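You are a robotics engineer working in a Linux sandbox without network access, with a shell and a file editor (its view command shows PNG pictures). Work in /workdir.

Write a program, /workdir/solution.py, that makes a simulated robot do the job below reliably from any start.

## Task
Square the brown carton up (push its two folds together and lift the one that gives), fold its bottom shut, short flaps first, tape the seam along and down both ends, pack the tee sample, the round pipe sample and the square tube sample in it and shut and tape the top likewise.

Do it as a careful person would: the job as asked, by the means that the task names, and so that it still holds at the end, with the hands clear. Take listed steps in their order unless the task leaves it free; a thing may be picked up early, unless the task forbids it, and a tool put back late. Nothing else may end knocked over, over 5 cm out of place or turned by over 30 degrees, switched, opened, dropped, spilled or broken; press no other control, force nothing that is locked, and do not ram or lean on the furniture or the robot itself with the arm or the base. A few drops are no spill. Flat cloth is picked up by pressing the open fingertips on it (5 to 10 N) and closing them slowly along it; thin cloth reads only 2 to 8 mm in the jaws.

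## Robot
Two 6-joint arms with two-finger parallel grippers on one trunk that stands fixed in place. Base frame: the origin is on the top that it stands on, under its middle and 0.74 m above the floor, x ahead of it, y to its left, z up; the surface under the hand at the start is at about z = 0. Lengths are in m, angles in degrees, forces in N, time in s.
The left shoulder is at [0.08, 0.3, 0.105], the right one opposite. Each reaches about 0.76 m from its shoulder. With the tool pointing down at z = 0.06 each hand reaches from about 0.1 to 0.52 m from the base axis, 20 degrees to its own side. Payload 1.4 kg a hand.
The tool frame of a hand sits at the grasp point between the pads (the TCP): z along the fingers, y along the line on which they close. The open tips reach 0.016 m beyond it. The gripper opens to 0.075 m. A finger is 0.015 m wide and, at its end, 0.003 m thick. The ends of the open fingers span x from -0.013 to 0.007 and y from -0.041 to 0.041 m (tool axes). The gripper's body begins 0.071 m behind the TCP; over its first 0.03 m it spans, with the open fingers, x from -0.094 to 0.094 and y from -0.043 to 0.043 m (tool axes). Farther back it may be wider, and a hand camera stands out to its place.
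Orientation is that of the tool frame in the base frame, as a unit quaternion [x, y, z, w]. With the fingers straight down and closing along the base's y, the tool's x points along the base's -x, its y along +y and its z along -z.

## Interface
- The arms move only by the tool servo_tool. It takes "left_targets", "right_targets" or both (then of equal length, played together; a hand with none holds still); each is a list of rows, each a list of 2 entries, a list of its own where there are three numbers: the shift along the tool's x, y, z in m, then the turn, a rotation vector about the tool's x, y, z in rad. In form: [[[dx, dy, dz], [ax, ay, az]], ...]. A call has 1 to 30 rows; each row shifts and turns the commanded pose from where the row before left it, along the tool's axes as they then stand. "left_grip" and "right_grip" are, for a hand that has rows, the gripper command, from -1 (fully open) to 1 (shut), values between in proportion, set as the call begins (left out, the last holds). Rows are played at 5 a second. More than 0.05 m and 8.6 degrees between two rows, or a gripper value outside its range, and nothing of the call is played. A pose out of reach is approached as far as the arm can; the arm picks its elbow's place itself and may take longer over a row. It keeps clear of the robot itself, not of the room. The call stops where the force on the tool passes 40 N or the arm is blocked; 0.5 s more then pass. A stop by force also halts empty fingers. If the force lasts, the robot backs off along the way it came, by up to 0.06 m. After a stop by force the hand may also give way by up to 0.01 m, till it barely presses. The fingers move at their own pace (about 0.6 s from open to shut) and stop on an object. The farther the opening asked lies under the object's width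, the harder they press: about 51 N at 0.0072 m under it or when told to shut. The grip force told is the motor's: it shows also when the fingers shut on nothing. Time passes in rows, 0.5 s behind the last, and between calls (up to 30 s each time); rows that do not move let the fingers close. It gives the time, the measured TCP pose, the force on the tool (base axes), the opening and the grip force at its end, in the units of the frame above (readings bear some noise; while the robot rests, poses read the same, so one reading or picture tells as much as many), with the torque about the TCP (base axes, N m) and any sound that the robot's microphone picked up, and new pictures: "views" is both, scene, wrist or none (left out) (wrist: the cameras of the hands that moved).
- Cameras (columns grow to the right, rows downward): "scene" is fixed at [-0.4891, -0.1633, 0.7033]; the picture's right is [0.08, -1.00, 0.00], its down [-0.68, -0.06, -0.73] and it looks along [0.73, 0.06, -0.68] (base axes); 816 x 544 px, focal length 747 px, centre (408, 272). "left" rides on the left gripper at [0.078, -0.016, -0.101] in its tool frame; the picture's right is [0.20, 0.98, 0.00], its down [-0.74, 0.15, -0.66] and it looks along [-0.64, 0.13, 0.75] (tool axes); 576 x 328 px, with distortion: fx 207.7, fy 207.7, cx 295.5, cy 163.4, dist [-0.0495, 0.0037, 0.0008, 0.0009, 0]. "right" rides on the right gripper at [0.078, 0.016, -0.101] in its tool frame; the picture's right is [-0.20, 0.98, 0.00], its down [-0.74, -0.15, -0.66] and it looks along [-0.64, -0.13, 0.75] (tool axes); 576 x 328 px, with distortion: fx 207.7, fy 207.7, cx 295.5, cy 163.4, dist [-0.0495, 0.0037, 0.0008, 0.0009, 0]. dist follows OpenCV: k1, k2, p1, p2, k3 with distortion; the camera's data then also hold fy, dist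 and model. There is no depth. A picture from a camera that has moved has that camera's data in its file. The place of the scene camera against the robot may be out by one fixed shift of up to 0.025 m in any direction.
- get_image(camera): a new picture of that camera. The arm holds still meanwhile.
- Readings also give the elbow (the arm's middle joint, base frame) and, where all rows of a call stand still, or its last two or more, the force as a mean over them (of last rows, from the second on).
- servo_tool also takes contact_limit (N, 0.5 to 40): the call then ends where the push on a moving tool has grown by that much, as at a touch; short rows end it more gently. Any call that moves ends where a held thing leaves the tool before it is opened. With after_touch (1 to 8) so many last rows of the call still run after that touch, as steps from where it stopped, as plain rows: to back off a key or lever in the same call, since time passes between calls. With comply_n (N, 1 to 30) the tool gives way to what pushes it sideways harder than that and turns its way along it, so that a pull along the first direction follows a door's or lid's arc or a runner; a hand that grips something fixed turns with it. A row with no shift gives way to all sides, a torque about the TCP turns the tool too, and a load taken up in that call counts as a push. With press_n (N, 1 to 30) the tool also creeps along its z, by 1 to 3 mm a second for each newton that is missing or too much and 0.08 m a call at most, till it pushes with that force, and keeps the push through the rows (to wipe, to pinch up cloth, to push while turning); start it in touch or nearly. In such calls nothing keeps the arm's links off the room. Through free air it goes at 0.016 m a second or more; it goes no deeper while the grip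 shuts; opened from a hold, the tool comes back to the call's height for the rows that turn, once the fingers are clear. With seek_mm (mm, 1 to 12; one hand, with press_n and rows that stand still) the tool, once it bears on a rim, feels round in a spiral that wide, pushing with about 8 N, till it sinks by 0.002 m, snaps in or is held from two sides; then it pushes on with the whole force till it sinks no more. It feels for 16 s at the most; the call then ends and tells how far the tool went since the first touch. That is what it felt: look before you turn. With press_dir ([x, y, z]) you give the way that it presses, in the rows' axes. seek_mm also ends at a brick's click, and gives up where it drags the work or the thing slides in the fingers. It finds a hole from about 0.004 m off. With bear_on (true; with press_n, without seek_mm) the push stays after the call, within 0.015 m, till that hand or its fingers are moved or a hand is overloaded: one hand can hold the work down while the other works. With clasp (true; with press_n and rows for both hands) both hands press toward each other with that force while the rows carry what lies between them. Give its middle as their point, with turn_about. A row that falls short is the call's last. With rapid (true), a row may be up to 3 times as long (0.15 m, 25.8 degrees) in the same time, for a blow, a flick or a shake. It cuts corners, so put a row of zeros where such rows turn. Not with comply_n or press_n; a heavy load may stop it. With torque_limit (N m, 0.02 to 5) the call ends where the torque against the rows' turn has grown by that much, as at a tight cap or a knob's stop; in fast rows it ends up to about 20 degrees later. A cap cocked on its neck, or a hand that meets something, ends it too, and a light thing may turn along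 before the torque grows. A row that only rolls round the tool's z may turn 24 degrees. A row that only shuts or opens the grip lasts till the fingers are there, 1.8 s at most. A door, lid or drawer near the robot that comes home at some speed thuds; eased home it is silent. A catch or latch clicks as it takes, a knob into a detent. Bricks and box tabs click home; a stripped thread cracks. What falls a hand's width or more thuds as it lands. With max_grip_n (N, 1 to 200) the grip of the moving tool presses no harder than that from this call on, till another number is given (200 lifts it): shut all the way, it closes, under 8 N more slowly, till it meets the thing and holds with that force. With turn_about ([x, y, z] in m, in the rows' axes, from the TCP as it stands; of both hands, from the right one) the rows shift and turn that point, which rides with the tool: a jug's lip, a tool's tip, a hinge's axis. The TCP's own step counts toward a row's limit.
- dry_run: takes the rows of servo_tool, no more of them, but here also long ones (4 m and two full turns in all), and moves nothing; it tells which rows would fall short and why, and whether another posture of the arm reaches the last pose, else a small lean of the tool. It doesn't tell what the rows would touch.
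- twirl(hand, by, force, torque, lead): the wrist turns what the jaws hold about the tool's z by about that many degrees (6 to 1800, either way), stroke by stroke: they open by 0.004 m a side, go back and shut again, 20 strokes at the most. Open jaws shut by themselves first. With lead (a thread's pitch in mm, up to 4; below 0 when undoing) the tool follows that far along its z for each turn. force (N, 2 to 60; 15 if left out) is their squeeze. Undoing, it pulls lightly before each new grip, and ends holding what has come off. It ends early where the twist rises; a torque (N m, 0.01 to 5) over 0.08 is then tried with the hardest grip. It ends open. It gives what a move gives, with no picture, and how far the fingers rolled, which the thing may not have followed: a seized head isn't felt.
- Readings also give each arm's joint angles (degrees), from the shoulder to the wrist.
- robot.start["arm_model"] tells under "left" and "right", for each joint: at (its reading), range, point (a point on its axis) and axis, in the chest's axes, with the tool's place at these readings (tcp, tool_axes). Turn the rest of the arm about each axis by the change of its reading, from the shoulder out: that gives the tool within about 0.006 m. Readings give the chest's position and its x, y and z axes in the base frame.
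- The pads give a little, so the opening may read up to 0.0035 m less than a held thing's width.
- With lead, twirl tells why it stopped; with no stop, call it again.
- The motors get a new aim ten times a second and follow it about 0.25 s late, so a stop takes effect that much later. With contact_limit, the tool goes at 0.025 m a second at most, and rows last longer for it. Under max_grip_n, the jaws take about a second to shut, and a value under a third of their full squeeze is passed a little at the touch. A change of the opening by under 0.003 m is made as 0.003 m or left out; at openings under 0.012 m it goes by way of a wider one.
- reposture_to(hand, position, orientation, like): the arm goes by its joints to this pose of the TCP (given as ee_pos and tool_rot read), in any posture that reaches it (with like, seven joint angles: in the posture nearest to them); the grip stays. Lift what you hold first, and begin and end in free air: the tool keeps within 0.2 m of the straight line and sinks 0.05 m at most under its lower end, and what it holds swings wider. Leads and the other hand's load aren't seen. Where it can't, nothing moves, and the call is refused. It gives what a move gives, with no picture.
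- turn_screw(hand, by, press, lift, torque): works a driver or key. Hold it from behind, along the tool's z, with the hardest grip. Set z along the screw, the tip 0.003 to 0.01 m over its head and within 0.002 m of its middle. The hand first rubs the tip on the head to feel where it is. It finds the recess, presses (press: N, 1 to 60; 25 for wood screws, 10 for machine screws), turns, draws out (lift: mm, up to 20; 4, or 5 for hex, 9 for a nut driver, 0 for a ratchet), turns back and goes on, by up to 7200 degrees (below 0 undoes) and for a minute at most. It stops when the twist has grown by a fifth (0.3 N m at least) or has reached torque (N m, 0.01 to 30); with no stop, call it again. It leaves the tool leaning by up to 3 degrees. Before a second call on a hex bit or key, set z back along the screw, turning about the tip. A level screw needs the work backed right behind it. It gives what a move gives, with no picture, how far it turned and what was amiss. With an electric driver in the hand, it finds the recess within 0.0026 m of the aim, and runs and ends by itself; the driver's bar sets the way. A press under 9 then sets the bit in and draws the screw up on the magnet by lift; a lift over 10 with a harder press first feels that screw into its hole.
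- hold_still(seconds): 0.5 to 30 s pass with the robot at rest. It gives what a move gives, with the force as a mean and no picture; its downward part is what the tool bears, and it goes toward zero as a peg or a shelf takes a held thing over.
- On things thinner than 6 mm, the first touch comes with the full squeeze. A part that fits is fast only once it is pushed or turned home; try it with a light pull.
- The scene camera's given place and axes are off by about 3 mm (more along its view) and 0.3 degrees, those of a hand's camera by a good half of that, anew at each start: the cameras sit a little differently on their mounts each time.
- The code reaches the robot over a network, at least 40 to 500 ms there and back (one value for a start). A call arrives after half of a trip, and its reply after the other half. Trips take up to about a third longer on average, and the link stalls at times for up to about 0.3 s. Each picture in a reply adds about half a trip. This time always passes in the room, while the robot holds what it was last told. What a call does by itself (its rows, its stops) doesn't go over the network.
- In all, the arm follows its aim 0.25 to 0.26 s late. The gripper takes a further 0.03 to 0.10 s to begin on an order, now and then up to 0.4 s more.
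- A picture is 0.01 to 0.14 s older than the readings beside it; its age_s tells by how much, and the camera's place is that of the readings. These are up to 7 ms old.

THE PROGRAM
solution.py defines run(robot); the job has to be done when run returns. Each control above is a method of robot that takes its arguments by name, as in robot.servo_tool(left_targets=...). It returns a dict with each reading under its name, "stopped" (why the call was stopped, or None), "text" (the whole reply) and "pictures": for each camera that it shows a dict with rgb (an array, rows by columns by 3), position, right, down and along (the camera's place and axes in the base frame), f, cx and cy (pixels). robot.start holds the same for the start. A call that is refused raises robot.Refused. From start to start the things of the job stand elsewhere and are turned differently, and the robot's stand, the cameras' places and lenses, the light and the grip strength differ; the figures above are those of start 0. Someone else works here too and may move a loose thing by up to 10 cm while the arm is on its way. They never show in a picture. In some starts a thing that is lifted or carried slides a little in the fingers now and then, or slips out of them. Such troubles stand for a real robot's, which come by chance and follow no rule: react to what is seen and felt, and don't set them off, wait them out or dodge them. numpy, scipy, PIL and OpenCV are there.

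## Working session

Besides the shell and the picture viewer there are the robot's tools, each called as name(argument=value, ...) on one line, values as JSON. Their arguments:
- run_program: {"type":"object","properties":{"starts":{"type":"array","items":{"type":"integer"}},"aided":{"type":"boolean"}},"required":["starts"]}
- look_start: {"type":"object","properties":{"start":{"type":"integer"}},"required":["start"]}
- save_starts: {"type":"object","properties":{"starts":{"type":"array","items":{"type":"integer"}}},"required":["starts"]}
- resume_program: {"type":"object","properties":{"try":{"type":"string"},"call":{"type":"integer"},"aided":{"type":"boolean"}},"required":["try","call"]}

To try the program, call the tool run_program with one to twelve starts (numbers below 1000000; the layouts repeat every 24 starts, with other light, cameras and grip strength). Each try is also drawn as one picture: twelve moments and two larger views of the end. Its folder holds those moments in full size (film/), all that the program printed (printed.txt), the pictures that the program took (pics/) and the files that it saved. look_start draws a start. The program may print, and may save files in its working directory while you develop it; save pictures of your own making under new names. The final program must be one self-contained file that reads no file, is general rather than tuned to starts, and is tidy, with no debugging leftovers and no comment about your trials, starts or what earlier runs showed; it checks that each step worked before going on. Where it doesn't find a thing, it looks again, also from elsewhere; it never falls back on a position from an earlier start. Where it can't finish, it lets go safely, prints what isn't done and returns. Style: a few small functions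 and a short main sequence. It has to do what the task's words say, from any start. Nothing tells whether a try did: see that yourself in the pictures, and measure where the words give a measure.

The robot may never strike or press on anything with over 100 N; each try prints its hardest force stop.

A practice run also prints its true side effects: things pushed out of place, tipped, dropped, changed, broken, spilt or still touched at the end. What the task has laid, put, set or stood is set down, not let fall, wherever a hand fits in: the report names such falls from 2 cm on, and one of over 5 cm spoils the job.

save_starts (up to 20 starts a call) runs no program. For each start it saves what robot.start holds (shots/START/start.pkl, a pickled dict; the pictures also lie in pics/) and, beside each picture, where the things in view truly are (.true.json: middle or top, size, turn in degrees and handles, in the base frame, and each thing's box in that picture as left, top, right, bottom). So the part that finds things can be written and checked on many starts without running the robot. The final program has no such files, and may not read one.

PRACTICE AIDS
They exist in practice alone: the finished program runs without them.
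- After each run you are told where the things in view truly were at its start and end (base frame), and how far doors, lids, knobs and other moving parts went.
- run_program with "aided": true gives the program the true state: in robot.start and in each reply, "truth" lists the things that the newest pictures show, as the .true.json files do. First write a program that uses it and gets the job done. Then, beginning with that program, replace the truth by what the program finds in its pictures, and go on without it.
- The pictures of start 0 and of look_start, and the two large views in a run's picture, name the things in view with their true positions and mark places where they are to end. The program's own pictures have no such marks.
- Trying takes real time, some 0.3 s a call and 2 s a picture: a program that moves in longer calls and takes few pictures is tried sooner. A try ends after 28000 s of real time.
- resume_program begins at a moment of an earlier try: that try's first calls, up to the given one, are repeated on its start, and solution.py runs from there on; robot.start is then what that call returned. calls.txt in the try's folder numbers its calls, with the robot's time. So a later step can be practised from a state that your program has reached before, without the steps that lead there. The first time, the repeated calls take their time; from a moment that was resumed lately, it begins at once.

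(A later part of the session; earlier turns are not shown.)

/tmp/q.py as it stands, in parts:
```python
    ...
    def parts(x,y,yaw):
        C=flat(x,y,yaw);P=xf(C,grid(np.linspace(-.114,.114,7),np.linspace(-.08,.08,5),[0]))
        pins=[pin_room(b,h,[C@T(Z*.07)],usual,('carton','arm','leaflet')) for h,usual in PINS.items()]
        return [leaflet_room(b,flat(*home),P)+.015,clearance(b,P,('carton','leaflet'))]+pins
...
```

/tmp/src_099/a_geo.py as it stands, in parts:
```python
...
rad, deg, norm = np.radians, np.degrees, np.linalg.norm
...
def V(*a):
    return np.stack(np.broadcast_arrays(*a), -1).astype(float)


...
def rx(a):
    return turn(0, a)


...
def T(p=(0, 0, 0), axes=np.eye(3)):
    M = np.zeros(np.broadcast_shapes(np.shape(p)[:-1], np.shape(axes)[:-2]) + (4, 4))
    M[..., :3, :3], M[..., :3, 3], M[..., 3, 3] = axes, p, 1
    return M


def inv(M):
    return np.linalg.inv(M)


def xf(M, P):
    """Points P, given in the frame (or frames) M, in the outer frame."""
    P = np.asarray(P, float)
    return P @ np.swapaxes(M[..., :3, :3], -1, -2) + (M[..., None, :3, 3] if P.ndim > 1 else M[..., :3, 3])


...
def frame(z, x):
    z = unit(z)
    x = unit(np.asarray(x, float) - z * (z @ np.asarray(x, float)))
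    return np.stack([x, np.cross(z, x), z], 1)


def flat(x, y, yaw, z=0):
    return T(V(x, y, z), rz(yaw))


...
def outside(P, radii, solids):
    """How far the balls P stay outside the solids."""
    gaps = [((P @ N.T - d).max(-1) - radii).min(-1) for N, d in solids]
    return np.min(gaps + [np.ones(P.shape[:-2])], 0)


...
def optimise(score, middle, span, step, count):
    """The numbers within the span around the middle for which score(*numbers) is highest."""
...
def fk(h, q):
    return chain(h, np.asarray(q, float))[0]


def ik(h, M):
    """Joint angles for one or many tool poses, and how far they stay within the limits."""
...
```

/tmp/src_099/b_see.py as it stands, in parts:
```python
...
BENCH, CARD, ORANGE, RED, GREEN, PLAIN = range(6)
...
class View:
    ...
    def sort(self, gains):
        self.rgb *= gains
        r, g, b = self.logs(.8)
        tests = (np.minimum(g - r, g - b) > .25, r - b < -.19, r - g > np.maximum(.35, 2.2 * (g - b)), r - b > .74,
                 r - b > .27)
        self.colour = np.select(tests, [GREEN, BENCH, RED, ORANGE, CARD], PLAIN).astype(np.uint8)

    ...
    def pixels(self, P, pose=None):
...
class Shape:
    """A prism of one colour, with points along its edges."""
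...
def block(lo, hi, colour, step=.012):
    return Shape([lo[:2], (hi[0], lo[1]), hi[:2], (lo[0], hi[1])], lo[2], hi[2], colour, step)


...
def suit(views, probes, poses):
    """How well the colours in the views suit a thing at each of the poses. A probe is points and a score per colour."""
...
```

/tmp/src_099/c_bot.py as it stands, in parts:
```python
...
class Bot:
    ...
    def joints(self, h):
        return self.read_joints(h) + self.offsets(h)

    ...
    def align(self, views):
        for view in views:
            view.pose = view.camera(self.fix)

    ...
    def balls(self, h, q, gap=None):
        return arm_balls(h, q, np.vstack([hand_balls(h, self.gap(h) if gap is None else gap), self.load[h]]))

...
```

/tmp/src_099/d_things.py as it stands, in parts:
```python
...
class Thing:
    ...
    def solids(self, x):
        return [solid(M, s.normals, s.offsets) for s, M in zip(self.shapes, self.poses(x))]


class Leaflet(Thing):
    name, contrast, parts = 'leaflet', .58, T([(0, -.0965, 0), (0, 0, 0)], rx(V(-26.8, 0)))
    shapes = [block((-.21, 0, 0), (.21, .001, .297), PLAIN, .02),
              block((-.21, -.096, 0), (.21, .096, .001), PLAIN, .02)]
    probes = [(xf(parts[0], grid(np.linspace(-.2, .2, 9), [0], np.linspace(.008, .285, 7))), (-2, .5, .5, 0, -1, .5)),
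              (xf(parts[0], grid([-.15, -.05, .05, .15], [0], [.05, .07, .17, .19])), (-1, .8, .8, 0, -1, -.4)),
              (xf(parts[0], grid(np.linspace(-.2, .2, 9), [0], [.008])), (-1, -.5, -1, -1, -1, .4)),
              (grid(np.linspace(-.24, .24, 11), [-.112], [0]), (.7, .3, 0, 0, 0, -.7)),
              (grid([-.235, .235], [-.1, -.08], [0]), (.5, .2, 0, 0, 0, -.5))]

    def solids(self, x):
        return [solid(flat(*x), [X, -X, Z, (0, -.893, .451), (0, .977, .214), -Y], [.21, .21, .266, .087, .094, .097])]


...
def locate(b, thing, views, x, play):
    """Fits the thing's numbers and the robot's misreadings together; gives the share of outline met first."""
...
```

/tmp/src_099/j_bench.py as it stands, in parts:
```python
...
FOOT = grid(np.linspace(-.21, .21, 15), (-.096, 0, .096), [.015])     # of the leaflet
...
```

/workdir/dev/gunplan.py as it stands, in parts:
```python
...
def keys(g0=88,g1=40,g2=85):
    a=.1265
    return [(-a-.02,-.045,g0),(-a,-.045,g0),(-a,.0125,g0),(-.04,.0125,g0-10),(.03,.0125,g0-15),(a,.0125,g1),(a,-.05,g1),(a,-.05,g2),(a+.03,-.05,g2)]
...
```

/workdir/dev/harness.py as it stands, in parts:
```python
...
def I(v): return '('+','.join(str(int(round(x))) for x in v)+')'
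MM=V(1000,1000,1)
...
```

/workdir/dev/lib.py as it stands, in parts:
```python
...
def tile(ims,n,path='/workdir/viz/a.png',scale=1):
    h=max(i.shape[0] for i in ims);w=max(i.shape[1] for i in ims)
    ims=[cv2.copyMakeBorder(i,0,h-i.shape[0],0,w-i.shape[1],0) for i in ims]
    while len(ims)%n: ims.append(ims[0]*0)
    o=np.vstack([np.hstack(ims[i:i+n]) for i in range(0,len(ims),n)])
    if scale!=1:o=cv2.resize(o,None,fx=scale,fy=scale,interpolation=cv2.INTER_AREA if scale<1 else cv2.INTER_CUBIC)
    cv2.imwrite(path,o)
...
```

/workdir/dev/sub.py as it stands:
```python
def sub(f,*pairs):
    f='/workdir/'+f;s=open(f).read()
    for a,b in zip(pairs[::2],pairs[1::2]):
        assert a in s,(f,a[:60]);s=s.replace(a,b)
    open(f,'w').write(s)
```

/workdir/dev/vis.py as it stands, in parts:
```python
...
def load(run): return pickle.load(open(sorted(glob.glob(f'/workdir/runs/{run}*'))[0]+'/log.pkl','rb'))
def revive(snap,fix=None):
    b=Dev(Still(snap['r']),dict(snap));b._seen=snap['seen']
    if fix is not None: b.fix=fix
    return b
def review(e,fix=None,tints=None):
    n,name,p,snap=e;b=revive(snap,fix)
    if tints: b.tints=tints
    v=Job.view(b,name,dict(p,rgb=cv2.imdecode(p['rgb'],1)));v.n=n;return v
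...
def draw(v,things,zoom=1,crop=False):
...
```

View /workdir/viz/a.png

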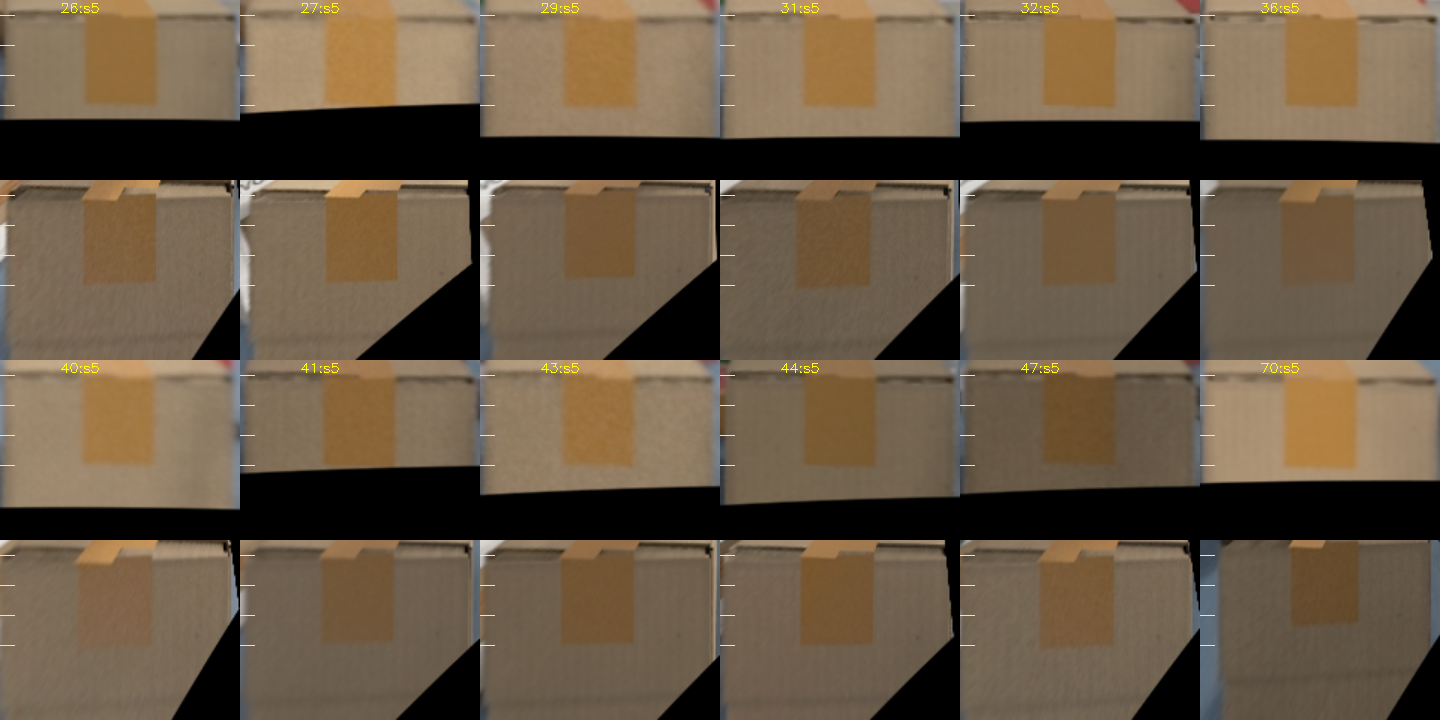

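```bash
cd /workdir && cat src/b_see.py
```

```text
# ---------------------------------------------------------------- seeing

BENCH, CARD, ORANGE, RED, GREEN, PLAIN = range(6)

# How far the readings may be off: for each arm its joints, its foot and its camera, then the scene camera's pose.
DOUBT = V(*[.6, .7, 1.1, 3, 2.2, 3, .002, .002, .005, .002, .002, .003] * 2, .013, .013, .013, .3, .3, .3)
SLOT = {L: 0, R: 12, 'scene': 24}


class View:
    """A picture, sorted into colours, with what of the robot stands in it."""

    def __init__(self, name, picture, hand=None, joints=None):
        self.name, self.lens, self.hand, self.joints = name, picture, hand, joints
        axes = np.stack([picture[k] for k in ('right', 'down', 'along')], 1)
        self.read = self.pose = T(picture['position'], Rotation.from_matrix(axes).as_matrix())
        self.rgb = np.float32(picture['rgb'])
        self.robot, self.screens = np.full(self.rgb.shape[:2], 9, np.float32), []

    def logs(self, blur):
        return np.log(cv2.GaussianBlur(self.rgb, (0, 0), blur) + 6).transpose(2, 0, 1)

    def white_balance(self):
        """How much of the bench before the robot the picture shows, and gains that give it its usual blue."""
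        P = grid(np.arange(.2, .55, .005), np.arange(-.5, .1, .005), [0])
        r, g, b = (self.at(channel, self.pixels(P[~self.hidden(P)])) for channel in self.logs(1.5))
        bench = (r - b < min(np.percentile(np.r_[r - b, 0], 15) + .15, -.15)) & (r - b > -.75)
        if not bench.any():
            return 0, np.ones(3)
        return bench.sum() / len(P), np.exp(V(-.2 - np.median((r - g)[bench]), 0, .17 - np.median((b - g)[bench])))

    def sort(self, gains):
        self.rgb *= gains
        r, g, b = self.logs(.8)
        tests = (np.minimum(g - r, g - b) > .25, r - b < -.19, r - g > np.maximum(.35, 2.2 * (g - b)), r - b > .74,
                 r - b > .27)
        self.colour = np.select(tests, [GREEN, BENCH, RED, ORANGE, CARD], PLAIN).astype(np.uint8)

    def camera(self, fix):
        """Where the camera truly is, if the readings are off by fix."""
        own = fix[SLOT[self.name]:]
        if self.name == 'scene':
            return shift(self.read, own[:3]) @ T(axes=rot(rad(own[3:6])))
        hand = shift(fk(self.name, self.joints + own[:6]), BUILT[self.name] + own[6:9] - BASE[self.name])
        return hand @ inv(self.hand) @ self.read @ T(own[9:12])

    def mask(self, balls, gap):
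        """Notes how far off the robot is in each pixel; a hand's own fingers count as 0."""
        eye, A = self.pose[:3, 3], rad(np.arange(0, 360, 30))
        for *centre, radius in sorted(balls.tolist(), key=lambda ball: -norm(ball[:3] - eye)):
            if xf(inv(self.pose), centre)[2] > radius:
                ring = xf(T(centre, frame(centre - eye, self.pose[:3, 0])), V(np.cos(A), np.sin(A), 0) * radius)
                cv2.fillConvexPoly(self.robot, np.int32(self.pixels(ring)), norm(centre - eye) - radius / 2)
        for part in hand_hulls(gap) if self.name in BASE else ():
            corners = cv2.convexHull(np.int32(self.pixels(xf(self.hand, part), self.read)))
            cv2.polylines(cv2.fillConvexPoly(self.robot, corners, 0), [corners], True, 0, 9)

    def pixels(self, P, pose=None):
        P, lens = xf(inv(self.pose if pose is None else pose), P), self.lens
        x, y = np.moveaxis(np.clip(P[..., :2] / np.maximum(P[..., 2:], 1e-4), -2.2, 2.2), -1, 0)
        k1, k2, p1, p2, k3 = lens.get('dist', np.zeros(5))
        s = x * x + y * y
        k = 1 + s * (k1 + s * (k2 + s * k3))
        x, y = x * k + 2 * p1 * x * y + p2 * (s + 2 * x * x), y * k + p1 * (s + 2 * y * y) + 2 * p2 * x * y
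        return np.stack([lens['f'] * x + lens['cx'] - .5, lens.get('fy', lens['f']) * y + lens['cy'] - .5], -1)

    def at(self, image, uv, beyond=0):
        u, v = np.moveaxis(np.int32(np.round(uv)), -1, 0)
        within = (u >= 0) & (u < image.shape[1]) & (v >= 0) & (v < image.shape[0])
        return np.where(within, image[v * within, u * within], beyond)

    def hidden(self, P):
        """Which points lie outside the picture, behind the robot or behind one of the solids that screen them."""
        eye = self.pose[:3, 3]
        behind = [entry(*screen, eye, P - eye) < 1 for screen in self.screens]
        return np.any(behind + [self.at(self.robot, self.pixels(P)) < norm(P - eye, axis=-1)], 0)


def entry(normals, offsets, eye, rays):
    """After what part of their length the rays enter a solid."""
    room, slope = offsets - normals @ eye, rays @ normals.T + 1e-12
    enter = np.where(slope < 0, room / slope, 0).max(-1)
    return np.where(enter < np.where(slope > 0, room / slope, np.inf).min(-1), enter, np.inf)


def hand_hulls(gap):
    g = gap / 2
    finger = np.array([(.007, g, .016), (-.003, g + .003, .016), (.007, g + .008, -.008), (.007, g, -.07),
                       (.007, g + .028, -.05), (-.06, g + .028, -.055), (-.06, g, -.055), (-.06, g + .028, -.08)])
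    return finger, finger * (1, -1, 1), grid((-.09, -.005), (-.044, .044), (-.068, -.11))


class Shape:
    """A prism of one colour, with points along its edges."""

    def __init__(self, outline, z0, z1, colour, step):
        A, self.colour = np.array(outline, float), colour
        B = np.roll(A, -1, 0)
        out = (B - A)[:, ::-1] * (1, -1) / norm(B - A, axis=1)[:, None]
        self.normals = np.vstack([np.c_[out, np.zeros(len(A))], Z, -Z])
        self.offsets = np.r_[(out * A).sum(1), z1, -z0]
        edges = [(V(*a, z), V(*b, z)) for a, b in zip(A, B) for z in (z0, z1)] + [(V(*a, z0), V(*a, z1)) for a in A]
        marks = [(a + (b - a) * (i + .5) / n, unit(b - a))
                 for a, b in edges for n in [round(norm(b - a) / step + .1)] for i in range(n)]
        self.points, self.ways = np.swapaxes(marks, 0, 1)


def block(lo, hi, colour, step=.012):
    return Shape([lo[:2], (hi[0], lo[1]), hi[:2], (lo[0], hi[1])], lo[2], hi[2], colour, step)


def drum(x, y, radius, z0, z1, colour, sides=24):
    A = rad(np.arange(sides) * 360 / sides)
    return Shape(np.c_[x + radius * np.cos(A), y + radius * np.sin(A)], z0, z1, colour, 7 * radius / sides)


def marks(shapes, poses):
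    return np.concatenate([xf(M, s.points) for s, M in zip(shapes, np.moveaxis(poses, -3, 0))], -2)


def cast(shapes, poses, eye, P):
    """Colour of the first shape on the way from the eye through each point (-1: none), and how far off it is."""
    depth = np.array([entry(*solid(M, s.normals, s.offsets), eye, P - eye) for s, M in zip(shapes, poses)])
    first = depth.min(0)
    return np.where(first < np.inf, V(*[s.colour for s in shapes])[depth.argmin(0)], -1), first


def outline(view, shapes, poses):
    """The marks that lie on a visible border of colours: numbers, inner colours and outward ways in the picture."""
    P, eye = marks(shapes, poses), view.pose[:3, 3]
    ways = np.concatenate([s.ways @ M[:3, :3].T for s, M in zip(shapes, poses)])
    mine = np.concatenate([[s.colour] * len(s.points) for s in shapes])
    side = np.cross(P - eye, ways)
    side *= (norm(P - eye, axis=1) / view.lens['f'] / (norm(side, axis=1) + 1e-9))[:, None]
    colour, depth = cast(shapes, poses, eye, P + V(-3, -.2, .2, 3)[:, None, None] * side)
    same, here = colour == mine, abs(depth - 1) < .008 / norm(P - eye, axis=1)
    sign = (same[0] & same[1] & here[1] & ~same[2] & ~same[3]) * 1 - (same[3] & same[2] & here[2] & ~same[1] & ~same[0])
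    keep = np.flatnonzero(sign)
    keep = keep[~view.hidden(P[keep])]
    uv = view.pixels(P[keep])
    along = view.pixels(P[keep] + ways[keep] * 1e-3) - uv
    out = along[:, ::-1] * (1, -1) / (norm(along, axis=1)[:, None] + 1e-9)
    out *= np.sign(((view.pixels(P[keep] + side[keep] * sign[keep, None]) - uv) * out).sum(1))[:, None]
    return keep, mine[keep], uv, out


def borders(view, uv, out, mine, reach):
    """How far along the outward ways the colours end, and where they clearly do."""
    t = np.arange(-reach - 5, reach + 6)
    spots = uv[:, None] + t[:, None] * out[:, None]
    inside = (view.at(view.colour, spots, 99) == mine[:, None]) * 1.
    inside[view.at(view.robot, spots) == 0] = .5
    step = sum(np.roll(inside, k, 1) - np.roll(inside, -k, 1) for k in (1, 2, 3, 4))[:, 5:-5]
    i = (step - abs(t[5:-5]) / reach).argmax(1)
    spots = np.float32(uv[:, None] + (t[5 + i, None] + np.arange(-3, 4))[..., None] * out[:, None])
    rgb = cv2.remap(view.rgb, spots, None, cv2.INTER_LINEAR)
    rgb = rgb - .7 * rgb.mean(-1, keepdims=True)
    drop = (rgb[:, 0] - rgb[:, -1])[:, None]
    share = np.clip(((rgb - rgb[:, -1:]) * drop).sum(-1) / ((drop * drop).sum(-1) + 1), 0, 1)
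    return t[5 + i] + share.sum(1) - 3.2, step.max(1) >= 3


def refine(views, shapes, place, x, spread, play):
    """Fits the numbers x, known to within their spread (a covariance), to the outlines in the views.

    place(x) gives the poses of the shapes and of the cameras; play is how far off the outlines may be at first.
    Gives x, its spread and the share of outline met."""
    prior, start, x = inv(spread), x, x.copy()
    for stage in np.geomspace(play, .0015, int(3 * np.log(play / .0015))):
        poses, cameras = place(x)
        found = []
        for view, view.pose in zip(views, cameras):
            keep, mine, uv, out = outline(view, shapes, poses)
            if len(keep):
                reach = int(4 + stage * view.lens['f'] / norm(poses[0][:3, 3] - view.pose[:3, 3]))
                off, clear = borders(view, uv, out, mine, reach)
                found.append((view, keep, out, (uv * out).sum(1) + off, clear, reach))
        if not found:
            return start, spread, 0

        def misses(x):
            poses, cameras = place(x)
            P = marks(shapes, poses)
            return np.concatenate([(view.pixels(P[keep], cameras[views.index(view)]) * out).sum(1) - seen
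                                   for view, keep, out, seen, _, _ in found])

        clear = np.concatenate([f[4] for f in found])
        width = np.concatenate([np.full(len(f[1]), f[5] / 2 - .8) for f in found])
        miss, steps = misses(x), np.sqrt(np.diag(spread)) * 1e-3
        J = np.array([(misses(x + d) - miss) / d.max() for d in np.diag(steps)]).T
        change = np.zeros(len(x))
        for _ in range(6):
            weight = clear / (1 + ((miss + J @ change) / width) ** 2) ** 2 / 4
            known = J.T @ (J * weight[:, None]) + prior
            change = -np.linalg.solve(known, J.T @ (weight * miss) + prior @ (x - start))
        x += change
    return x, inv(known), (clear & (abs(miss + J @ change) < 2)).sum() / (len(miss) + 10)


def suit(views, probes, poses):
    """How well the colours in the views suit a thing at each of the poses. A probe is points and a score per colour."""
    total = np.zeros(len(poses))
    for view in views:
        for points, scores in probes:
            P = xf(poses, points)
            uv = view.pixels(P)
            free = view.at(view.robot, uv) > norm(P - view.pose[:3, 3], axis=-1)
            total += (V(*scores)[view.at(view.colour, uv)] * free).mean(1)
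    return total
```

```bash
cd /workdir && cat > dev/lfv.py <<'EOF'
# lfv.py RUN:n ... the three views before call n with the leaflet at its true place
exec(open('/workdir/dev/vis.py').read())
ims=[]
for a in sys.argv[1:]:
    run,n=a.split(':');n=int(n);lg=load(run);es=[e for e in lg['views'] if n-2<=e[0]<=n];b=revive(es[-1][3]);vs=[review(e,b.fix) for e in es]
    t=[e['seen']['leaflet'] for e in lg['log'] if e['n']<=n and 'leaflet' in e['seen']][-1];b.leaflet.x=V(*t['centre'][:2],t['yaw'])
    sh,x,fix,_=locate(b,b.leaflet,vs,b.leaflet.x,.02);print(a,round(sh,2),I((x-b.leaflet.x)*MM));b.leaflet.x=x
    for v in vs:
        im=draw(v,[b.leaflet]);ims.append(cv2.resize(im,(576,384)) if v.name=='scene' else im)
tile(ims,3,scale=.85)
EOF
python3 dev/lfv.py 098_start47:38 098_start47:83 098_start40:37 098_start40:1341
```

```text
098_start47:38 0.12 (-11,-3,-3)
098_start47:83 0.25 (22,6,7)
098_start40:37 0.23 (-2,18,0)
098_start40:1341 0.23 (8,10,2)
```

View /workdir/viz/a.png

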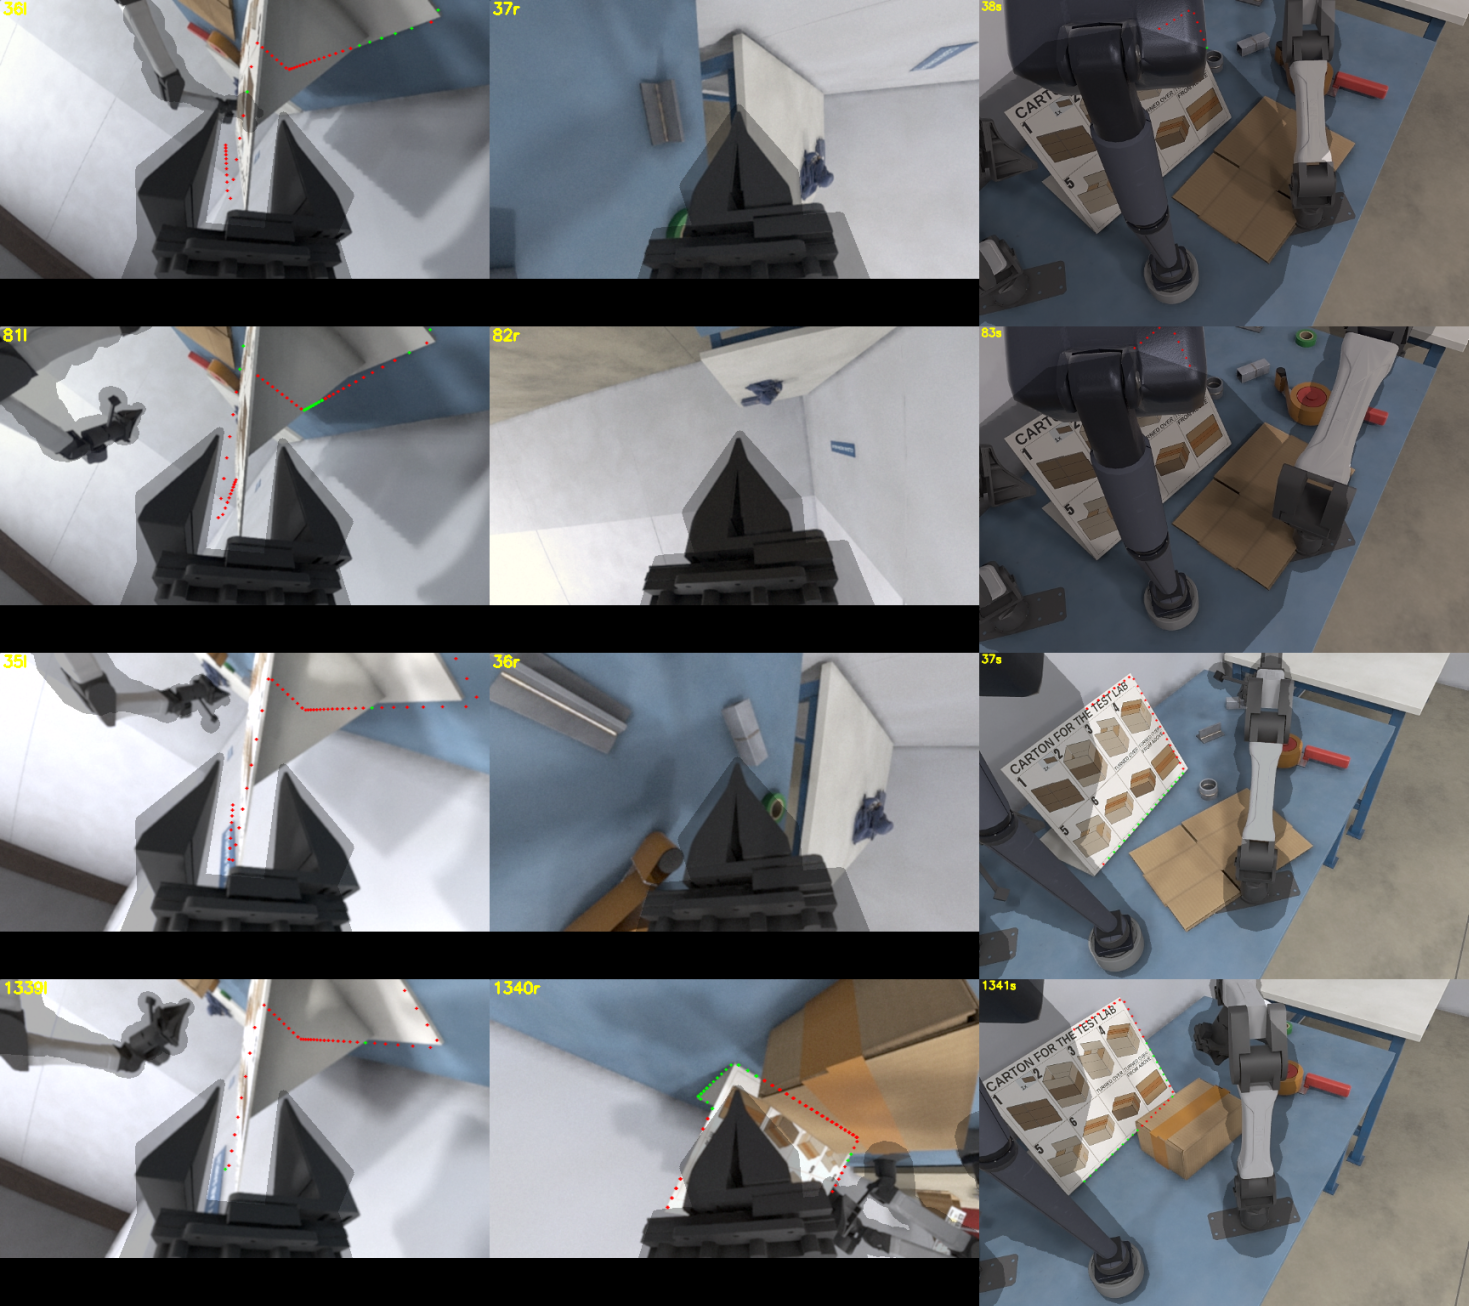

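```bash
cd /workdir && cat > /tmp/gus.py <<'EOF'
exec(open('/workdir/dev/vis.py').read())
ims=[]
for a in ('098_start47:38','098_start40:37','098_start40:1341','098_start47:127'):
    run,n=a.split(':');n=int(n);lg=load(run);es=[e for e in lg['views'] if n-2<=e[0]<=n];b=revive(es[-1][3]);v=review(es[0],b.fix)
    t=[e['seen']['leaflet'] for e in lg['log'] if e['n']<=n and 'leaflet' in e['seen']][-1];M=flat(*t['centre'][:2],t['yaw'])
    im=np.uint8(255*np.clip(v.rgb[:,:,::-1]/255,0,1)**.8).copy();im=cv2.resize(im,None,fx=2,fy=2,interpolation=cv2.INTER_CUBIC)
    def ln(A,B,c): 
        P=v.pixels(xf(M,np.linspace(A,B,30)));cv2.polylines(im,[np.int32((P+.5)*2)],False,c,1,16)
    F=lambda x,u:xf(Leaflet.parts[0],V(x,0,u))
    for x,c in ((-.21,(0,0,255)),(0,(0,255,0)),(.21,(255,0,0)),(-.15,(0,255,255))):
        ln(V(x,-.0965,0),V(x,.096,0),c);ln(F(x,0),F(x,.297),c)
        for u in (.297,.18): ln(V(x,.096,0),F(x,u),c)
    ln(V(-.21,.096,0),V(.21,.096,0),(255,0,255))
    ims.append(im[:480,400:1152])
print({k:v for k,v in t.items() if k!='box'})
tile(ims,2)
EOF
python3 /tmp/gus.py
```

```text
{'name': 'leaflet', 'centre': [0.39, 0.027, 0.133], 'size': [0.42, 0.193, 0.265], 'yaw': -7.0, 'tilt': 0, 'foot_top_z': [0.0, 0.265]}
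```

View /workdir/viz/a.png

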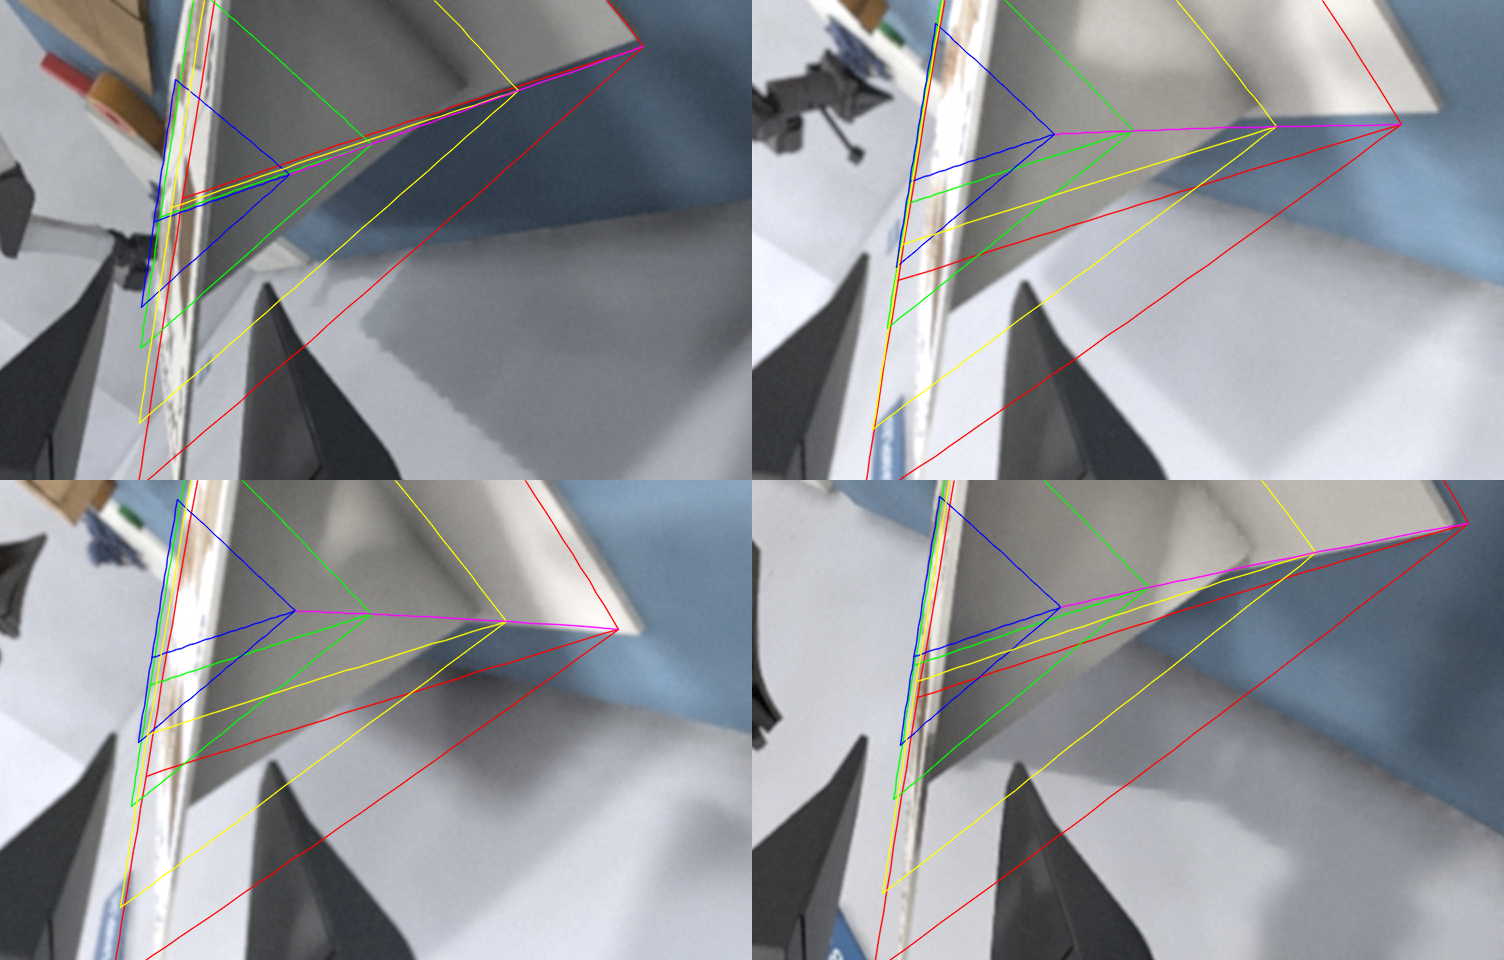

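```bash
cd /workdir && cat > dev/lfq.py <<'EOF'
exec(open('/workdir/dev/vis.py').read())
import re
k=int(sys.argv[1]);EV=[]
for d in sorted(glob.glob('/workdir/runs/098_*')+glob.glob('/workdir/runs/093_*'))[k::2]:
    ns=sorted({int(m) for m in re.findall(r'#(\d+) (?:find|NOT FOUND) leaflet 3v',open(d+'/printed.txt').read())})
    ns=[n for n in ns if n>10]
    if not ns: continue
    lg=pickle.load(open(d+'/log.pkl','rb'))
    for n in ns:
        es=[e for e in lg['views'] if n-2<=e[0]<=n]
        if len(es)<3: continue
        t=[e['seen']['leaflet'] for e in lg['log'] if e['n']<=n and 'leaflet' in e['seen']]
        EV.append((d.split('/')[-1]+f':{n}',es,V(*t[-1]['centre'][:2],t[-1]['yaw'])))
pickle.dump(EV,open(f'/tmp/lfev{k}.pkl','wb'));print(len(EV))
EOF
python3 dev/lfq.py 0 & python3 dev/lfq.py 1; wait
cat > dev/lfq2.py <<'EOF'
exec(open('/workdir/dev/vis.py').read())
EV=pickle.load(open(f'/tmp/lfev{sys.argv[1]}.pkl','rb'));S0,P0=Leaflet.shapes[:2],Leaflet.parts[:2]
def model(w,foot,u):
    if w is None: Leaflet.shapes,Leaflet.parts=S0,P0;return
    top=xf(P0[0],V(0,0,u))[1:]
    Leaflet.shapes=S0+[Shape([(-.0965,0),(foot,0),top],-w,w,PLAIN,.02)];Leaflet.parts=np.concatenate([P0,T(axes=frame(X,Y))[None]])
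M=[(None,0,0),(.125,.09,.24),(.115,.09,.24),(.135,.09,.24),(.125,.09,.22),(.125,.09,.26),(.125,.096,.24)];o=[]
for name,es,xt in EV:
    b=revive(es[-1][3]);vs=[review(e,b.fix) for e in es];r=[]
    for m in M:
        model(*m);sh,x,_,_=locate(b,b.leaflet,vs,xt,.02);r.append((sh,norm((x-xt)[:2])*1000,abs(x-xt)[2]))
    o.append(r)
o=np.array(o);print(len(o))
for m,c in zip(M,o.transpose(1,0,2)): print(m,'share',np.percentile(c[:,0],[0,10,50]).round(2),'err',np.percentile(c[:,1],[50,90,100]).round(0),np.percentile(c[:,2],[90,100]).round(1))
EOF
(OMP_NUM_THREADS=1 python3 dev/lfq2.py 0 > /tmp/a0 2>&1 & OMP_NUM_THREADS=1 python3 dev/lfq2.py 1 > /tmp/a1 2>&1; wait); cat /tmp/a0 /tmp/a1
```

```text
35
32
35
(None, 0, 0) share [0.06 0.1  0.25] err [ 4. 17. 23.] [2.4 7.9]
(0.125, 0.09, 0.24) share [0.13 0.15 0.34] err [ 4. 13. 18.] [1.9 8.5]
(0.115, 0.09, 0.24) share [0.1  0.15 0.32] err [ 4. 17. 21.] [1.7 2.3]
(0.135, 0.09, 0.24) share [0.09 0.17 0.34] err [ 5. 14. 21.] [1.7 8.7]
(0.125, 0.09, 0.22) share [0.1  0.15 0.33] err [ 4. 16. 21.] [2.1 7.5]
(0.125, 0.09, 0.26) share [0.09 0.18 0.34] err [ 4. 13. 20.] [1.8 8.5]
(0.125, 0.096, 0.24) share [0.06 0.14 0.33] err [ 5. 14. 21.] [ 1.7 10.1]
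32
(None, 0, 0) share [0.17 0.26 0.43] err [ 3. 12. 14.] [0.7 1.2]
(0.125, 0.09, 0.24) share [0.18 0.35 0.54] err [ 3. 10. 14.] [0.7 1.2]
(0.115, 0.09, 0.24) share [0.2  0.35 0.52] err [ 3. 12. 14.] [0.7 1.2]
(0.135, 0.09, 0.24) share [0.18 0.36 0.54] err [ 3. 12. 14.] [0.7 1.2]
(0.125, 0.09, 0.22) share [0.19 0.35 0.54] err [ 3.  9. 14.] [0.7 1.2]
(0.125, 0.09, 0.26) share [0.19 0.35 0.54] err [ 4. 12. 14.] [0.7 1.2]
(0.125, 0.096, 0.24) share [0.18 0.35 0.53] err [ 3. 12. 14.] [0.7 1.3]
```

```bash
cd /workdir && cat > /tmp/e2.py <<'EOF'
exec(open('dev/sub.py').read())
sub('src/d_things.py','''    name, contrast, parts = 'leaflet', .58, T([(0, -.0965, 0), (0, 0, 0)], rx(V(-26.8, 0)))
    shapes = [block((-.21, 0, 0), (.21, .001, .297), PLAIN, .02),
              block((-.21, -.096, 0), (.21, .096, .001), PLAIN, .02)]
''','''    """Its face leans back over a foot, on props."""
    name, contrast = 'leaflet', .58
    parts = np.stack([T(Y * -.0965, rx(-26.8)), T(), T(axes=frame(X, Y))])
    shapes = [block((-.21, 0, 0), (.21, .001, .297), PLAIN, .02),
              block((-.21, -.096, 0), (.21, .096, .001), PLAIN, .02),
              Shape([(-.0965, 0), (.09, 0), (.016, .223)], -.125, .125, PLAIN, .02)]
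''')
EOF
python3 /tmp/e2.py; cat > dev/lfq3.py <<'EOF'
exec(open('/workdir/dev/vis.py').read())
EV=pickle.load(open(f'/tmp/lfev{sys.argv[1]}.pkl','rb'));rng=np.random.default_rng(1);o=[]
for name,es,xt in EV:
    b=revive(es[-1][3]);vs=[review(e,b.fix) for e in es];t=b.leaflet
    for moved in (0,1):
        a=rng.uniform(0,6.28);t.x=xt+V(np.cos(a),np.sin(a),0)*(rng.uniform(.05,.1) if moved else .004)
        f0=locate(b,t,vs,t.x,.02);b.align(vs)
        span=t.span;step=np.minimum(span/4,(.025,.025,12))
        x=optimise(lambda *x:suit(vs,t.probes,flat(*x)),t.x,span,step,int(np.prod(1+2*span/step)))
        f1=locate(b,t,vs,x,.02);b.align(vs)
        su=suit(vs,t.probes,np.array([flat(*f0[1]),flat(*f1[1]),flat(*t.x),flat(*x)]))
        err=lambda x:norm(xf(flat(*x),FOOT)-xf(flat(*xt),FOOT),axis=1).max()
        o.append((name,moved,f0[0],f1[0],*su,err(f0[1]),err(f1[1]),err(x)))
pickle.dump(o,open(f'/tmp/lfo{sys.argv[1]}.pkl','wb'))
EOF
(OMP_NUM_THREADS=1 python3 dev/lfq3.py 0 & OMP_NUM_THREADS=1 python3 dev/lfq3.py 1; wait); cat > /tmp/an.py <<'EOF'
import pickle,numpy as np
o=pickle.load(open('/tmp/lfo0.pkl','rb'))+pickle.load(open('/tmp/lfo1.pkl','rb'));A=np.array([r[1:] for r in o])
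for w in (0,.04,.08,.15):
  for least in (.22,.29,.35,.4):
    pick=A[:,2]+w*A[:,4]>A[:,1]+w*A[:,3];sh=np.where(pick,A[:,2],A[:,1]);e=np.where(pick,A[:,8],A[:,7])
    print(w,least,*[f'| moved{m}: ok {((sh>=least)&(e<.035))[A[:,0]==m].sum()} false {((sh>=least)&(e>=.035))[A[:,0]==m].sum()} none {(sh<least)[A[:,0]==m].sum()}' for m in (0,1)])
for r in o:
    pick=r[3]+.08*r[5]>r[2]+.08*r[4]
    if (r[9] if pick else r[8])>.035 and r[3 if pick else 2]>.22: print(r[0],r[1],np.round(r[2:],2))
EOF
python3 /tmp/an.py
```

```text
0 0.22 | moved0: ok 57 false 2 none 8 | moved1: ok 50 false 4 none 13
0 0.29 | moved0: ok 48 false 1 none 18 | moved1: ok 45 false 2 none 20
0 0.35 | moved0: ok 48 false 1 none 18 | moved1: ok 43 false 2 none 22
0 0.4 | moved0: ok 40 false 0 none 27 | moved1: ok 40 false 1 none 26
0.04 0.22 | moved0: ok 57 false 2 none 8 | moved1: ok 50 false 4 none 13
0.04 0.29 | moved0: ok 48 false 1 none 18 | moved1: ok 45 false 2 none 20
0.04 0.35 | moved0: ok 48 false 1 none 18 | moved1: ok 43 false 2 none 22
0.04 0.4 | moved0: ok 40 false 0 none 27 | moved1: ok 40 false 1 none 26
0.08 0.22 | moved0: ok 57 false 2 none 8 | moved1: ok 50 false 4 none 13
0.08 0.29 | moved0: ok 48 false 1 none 18 | moved1: ok 45 false 2 none 20
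0.08 0.35 | moved0: ok 48 false 1 none 18 | moved1: ok 43 false 2 none 22
0.08 0.4 | moved0: ok 40 false 0 none 27 | moved1: ok 40 false 1 none 26
0.15 0.22 | moved0: ok 58 false 1 none 8 | moved1: ok 50 false 4 none 13
0.15 0.29 | moved0: ok 48 false 0 none 19 | moved1: ok 45 false 2 none 20
0.15 0.35 | moved0: ok 48 false 0 none 19 | moved1: ok 43 false 2 none 22
0.15 0.4 | moved0: ok 40 false 0 none 27 | moved1: ok 40 false 1 none 26
093_start47:78 0 [ 0.29  0.15 -0.09  0.13 -0.09  0.88  0.05  0.21  0.2 ]
093_start47:78 1 [ 0.05  0.24 -0.35 -0.05 -0.44  0.87  0.08  0.18  0.2 ]
098_start26:58 1 [ 0.12  0.43 -0.33  2.71 -0.68  3.27  0.12  0.05  0.04]
098_start47:41 1 [0.04 0.27 0.35 0.1  0.35 1.24 0.08 0.05 0.1 ]
098_start47:83 0 [ 0.29  0.39  0.42 -0.41  0.4   1.1   0.    0.13  0.11]
098_start47:83 1 [ 0.01  0.39  0.05 -0.45  0.11  1.1   0.1   0.13  0.11]
```

```bash
cd /workdir && cat >> /tmp/an.py <<'EOF'
print(np.sort(A[(A[:,0]==1)&(A[:,7]>.035),1]).round(2)[-12:]);print(np.sort(A[(A[:,0]==0),1]).round(2)[:24])
EOF
python3 /tmp/an.py | tail -3; grep -h "find leaflet [2579]v\|find leaflet 1[0-9]v" runs/098*/printed.txt | awk '{print $4,$5}' | sort | tr '\n' ';'; echo; cat > /tmp/c26.py <<'EOF'
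exec(open('/workdir/dev/vis.py').read())
lg=load('098_start26');snap=[e[3] for e in lg['views'] if e[0]<=874][-1];b=revive(snap)
for n in (877,878,880):
    e=[e for e in lg['log'] if e['n']==n][0];b.now=e['r'];b._seen=e['seen'];b.fix=e['fix']
    for tag,q in (('read',b.joints(R)),('goal',ik(R,e['goal'][R])[0])):
        P,r,_,_=b.balls(R,q,.047);g=np.array([outside(P[i:i+1],r[i:i+1],b.solids['carton']) for i in range(len(r))]);i=g.argmin()
        print(n,tag,I(q),'ball',i,len(r),round(g[i],3),I(xf(inv(b.carton.pose),P[i])*1000),r[i],'hand',I(xf(inv(fk(R,q)),P[i])*1000))
print(b.carton.x, b.carton.height)
EOF
python3 /tmp/c26.py; sed -n '/^def hand_balls/,/^def stand/p' src/a_geo.py
```

```text
[0.23 0.23 0.25 0.26 0.26 0.28 0.29 0.31 0.33 0.35 0.42 0.45]
[0.12 0.14 0.14 0.16 0.17 0.18 0.19 0.19 0.22 0.23 0.25 0.25 0.25 0.26
 0.26 0.27 0.27 0.29 0.29 0.33 0.36 0.36 0.36 0.37]
2v 0.32;2v 0.32;2v 0.33;2v 0.37;2v 0.40;2v 0.42;5v 0.27;5v 0.29;5v 0.39;
877 read (-2,-24,144,51,30,-109) ball 5 20 0.018 (62,-132,117) 0.035 hand (-60,-25,-74)
877 goal (-3,-24,144,50,31,-109) ball 5 20 0.019 (63,-133,117) 0.035 hand (-60,-25,-74)
878 read (-2,-21,150,35,30,-110) ball 5 20 0.004 (73,-118,93) 0.035 hand (-60,-25,-74)
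878 goal (-3,-20,151,38,31,-109) ball 5 20 0.018 (63,-133,77) 0.035 hand (-60,-25,-74)
880 read (-3,-21,151,33,30,-109) ball 5 20 0.003 (74,-117,90) 0.035 hand (-60,-25,-74)
880 goal (-3,-20,151,38,31,-109) ball 5 20 0.018 (63,-133,77) 0.035 hand (-60,-25,-74)
[  0.3199  -0.2063 -52.6668  87.9967  -0.0083   0.6061   0.7499   1.4971] 0.053
def hand_balls(h, gap):
    """Centres and radii of balls that fill the hand, the two fingertips first."""
    g, k = gap / 2, .016 if h == R else -.016
    half = [(0, g, .004, .011), (-.018, g + .005, -.04, .026), (-.06, .025, -.074, .035)]
    return np.array([(x, y * side, z, r) for x, y, z, r in half for side in (1, -1)]
                    + [(.08, k, -.11, .024), (.03, 0, -.1, .02), (-.044, 0, -.14, .04)])


def skim(h, axes, normal):
    """By how many degrees the shut hand stands off a face with this normal that its fingertips touch."""
    k = .016 if h == R else -.016
    corners = np.vstack([grid([.007, -.06], [-.027, .027], [-.052]), grid([-.094], [-.043, .043], [-.065]),
                         grid([.1], [k - .022, k + .022], [-.1])]) - END
    return deg(np.arcsin(((corners / norm(corners, axis=1)[:, None]) @ np.swapaxes(axes, -1, -2) @ normal).min(-1)))


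def arm_balls(h, q, hand):
    """Centres and radii of balls that fill the hand (first) and the arm, with shoulder and elbow."""
    M, s, e, w, c = chain(h, q)
    links = [c, w] + [e + (w - e) * t for t in np.arange(0, 1, .17)] + [s + (e - s) * t for t in (.3, .58, .85)]
    P = np.concatenate([xf(M, hand[:, :3]), np.stack(links, -2)], -2)
    return P, np.r_[hand[:, 3], .042, .042, .058, .046, [.035] * 4, .038, .046, .056], s, e


def stand():
```

```bash
cd /workdir && cat >> /tmp/c26.py <<'EOF'
e=[e for e in lg['log'] if e['n']==880][0];b.now=e['r'];q=b.joints(R);P,r,_,_=b.balls(R,q,.047)
for p,rr in zip(P[:11],r): print(I(p*1000),rr,{k:round(float(outside(p[None],rr,s)),3) for k,s in b.solids.items() if outside(p[None],rr,s)<.03})
print({k:I(t.x*MM) for k,t in b.samples.items()},I(b.gun.x*MM))
seen={}
for e in lg['log']:
    if e['n']<=905:
        for k,t in e['seen'].items():
            if 'carton' not in k: seen[k]=(e['n'],t['centre'])
print(seen)
print(e['r'].keys())
EOF
python3 /tmp/c26.py | tail -15; sed -n '/== leaflet/,/== s1/p' runs/098_start26/printed.txt | cut -c1-120 | grep -v "hover\|hook\|raked\|hold"; ls runs/098_start26/film
```

```text
[  0.3199  -0.2063 -52.6668  87.9967  -0.0083   0.6061   0.7499   1.4971] 0.053
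(252,-438,52) 0.011 {}
(297,-426,58) 0.011 {}
(234,-402,78) 0.026 {}
(289,-388,85) 0.026 {'carton': 0.029}
(224,-349,84) 0.035 {}
(272,-337,90) 0.035 {'carton': 0.003}
(243,-444,191) 0.024 {}
(254,-404,158) 0.02 {}
(234,-322,150) 0.04 {'carton': 0.019}
(228,-309,172) 0.042 {'carton': 0.016}
(206,-308,243) 0.042 {}
{'round pipe sample': '(560,-285,2)', 'square tube sample': '(320,-520,-7)'} (509,-426,45)
{'tee sample': (904, [0.36, -0.178, 0.025]), 'round pipe sample': (905, [0.524, -0.204, 0.019]), 'square tube sample': (905, [0.32, -0.517, 0.015]), 'red tape gun': (905, [0.513, -0.425, 0.029]), 'leaflet': (905, [0.468, 0.052, 0.133]), 'insulating tape': (874, [0.732, -0.513, 0.01])}
dict_keys(['stopped', 'time', 'left_ee_pos', 'left_tool_rot', 'left_wrist_force', 'left_moment', 'left_finger_gap', 'left_gripper_force', 'left_joint angles', 'left_elbow', 'right_ee_pos', 'right_tool_rot', 'right_wrist_force', 'right_moment', 'right_finger_gap', 'right_gripper_force', 'right_joint angles', 'right_elbow', "right joints allow a turn about the tool's z of", 'chest position', 'chest axes'])
== leaflet @58 t114 W2.0 C(176,-221,6)(-48,0,0)
#63 find tee sample 3v 0.55 (680,-296,39)  err (-2,-1)(-1)
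#grasp tee sample (-2,12,36,-12) 0.007
#69 grip |r p(681,-298,28) e(3,0,3) a(0,-1,0) F(14,-3,1) g5 W2.0 C(176,-221,6)(-48,0,0)
#spot tee sample (457,-592,34) 0.008
#80 set |r p(456,-595,25) e(0,-1,1) a(0,0,0) F(-6,13,-1) g5 W2.0 C(176,-222,6)(-48,0,0)
#85 find tee sample 3v 0.68 (459,-593,35)  err (-6,-3)(0)
#90 find tape gun 3v 0.74 (434,-448,49)  err (-2,-3)(-1)
#grasp tape gun (0,0,80,0) 0.012
#99 grip |r p(407,-506,26) e(0,1,3) a(0,0,0) F(-8,5,0) g22 W2.0 C(176,-222,6)(-48,0,0)
#rake square tube sample (-1,21,10,160) 0.016
#spot tape gun (510,-426,44) 0.006
#122 set |r p(487,-480,27) e(0,1,2) a(0,0,0) F(-2,-1,0) g22 W2.0 C(176,-222,6)(-48,0,0)
#129 find square tube sample 3v 0.63 (735,-202,30)  err (2,-2)(-1)
#134 NOT FOUND square tube sample 3v
#137 NOT FOUND square tube sample 3v
#141 find square tube sample 5v 0.53 (738,-203,26)  err (5,-3)(-5)
#grasp square tube sample (-14,-13,38,5) 0.011
#150 grip |r p(724,-206,22) e(-1,3,0) a(1,0,0) F(-15,-2,0) g30 W2.0 C(177,-221,6)(-48,0,0)
#spot square tube sample (312,-513,-7) 0.011
#163 set |r p(304,-516,20) e(2,0,1) a(0,0,0) F(-3,-1,0) g30 W2.0 C(176,-222,6)(-48,0,0)
#168 find square tube sample 3v 0.60 (320,-520,-7)  err (0,-3)(0)
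== s1 @168 t297 W2.0 C(176,-222,6)(-48,0,0)
00_0s.png
01_400s.png
02_932s.png
03_1168s.png
04_1386s.png
05_1464s.png
06_1686s.png
07_1847s.png
08_1990s.png
09_2011s.png
10_2047s.png
11_2059s.png
```

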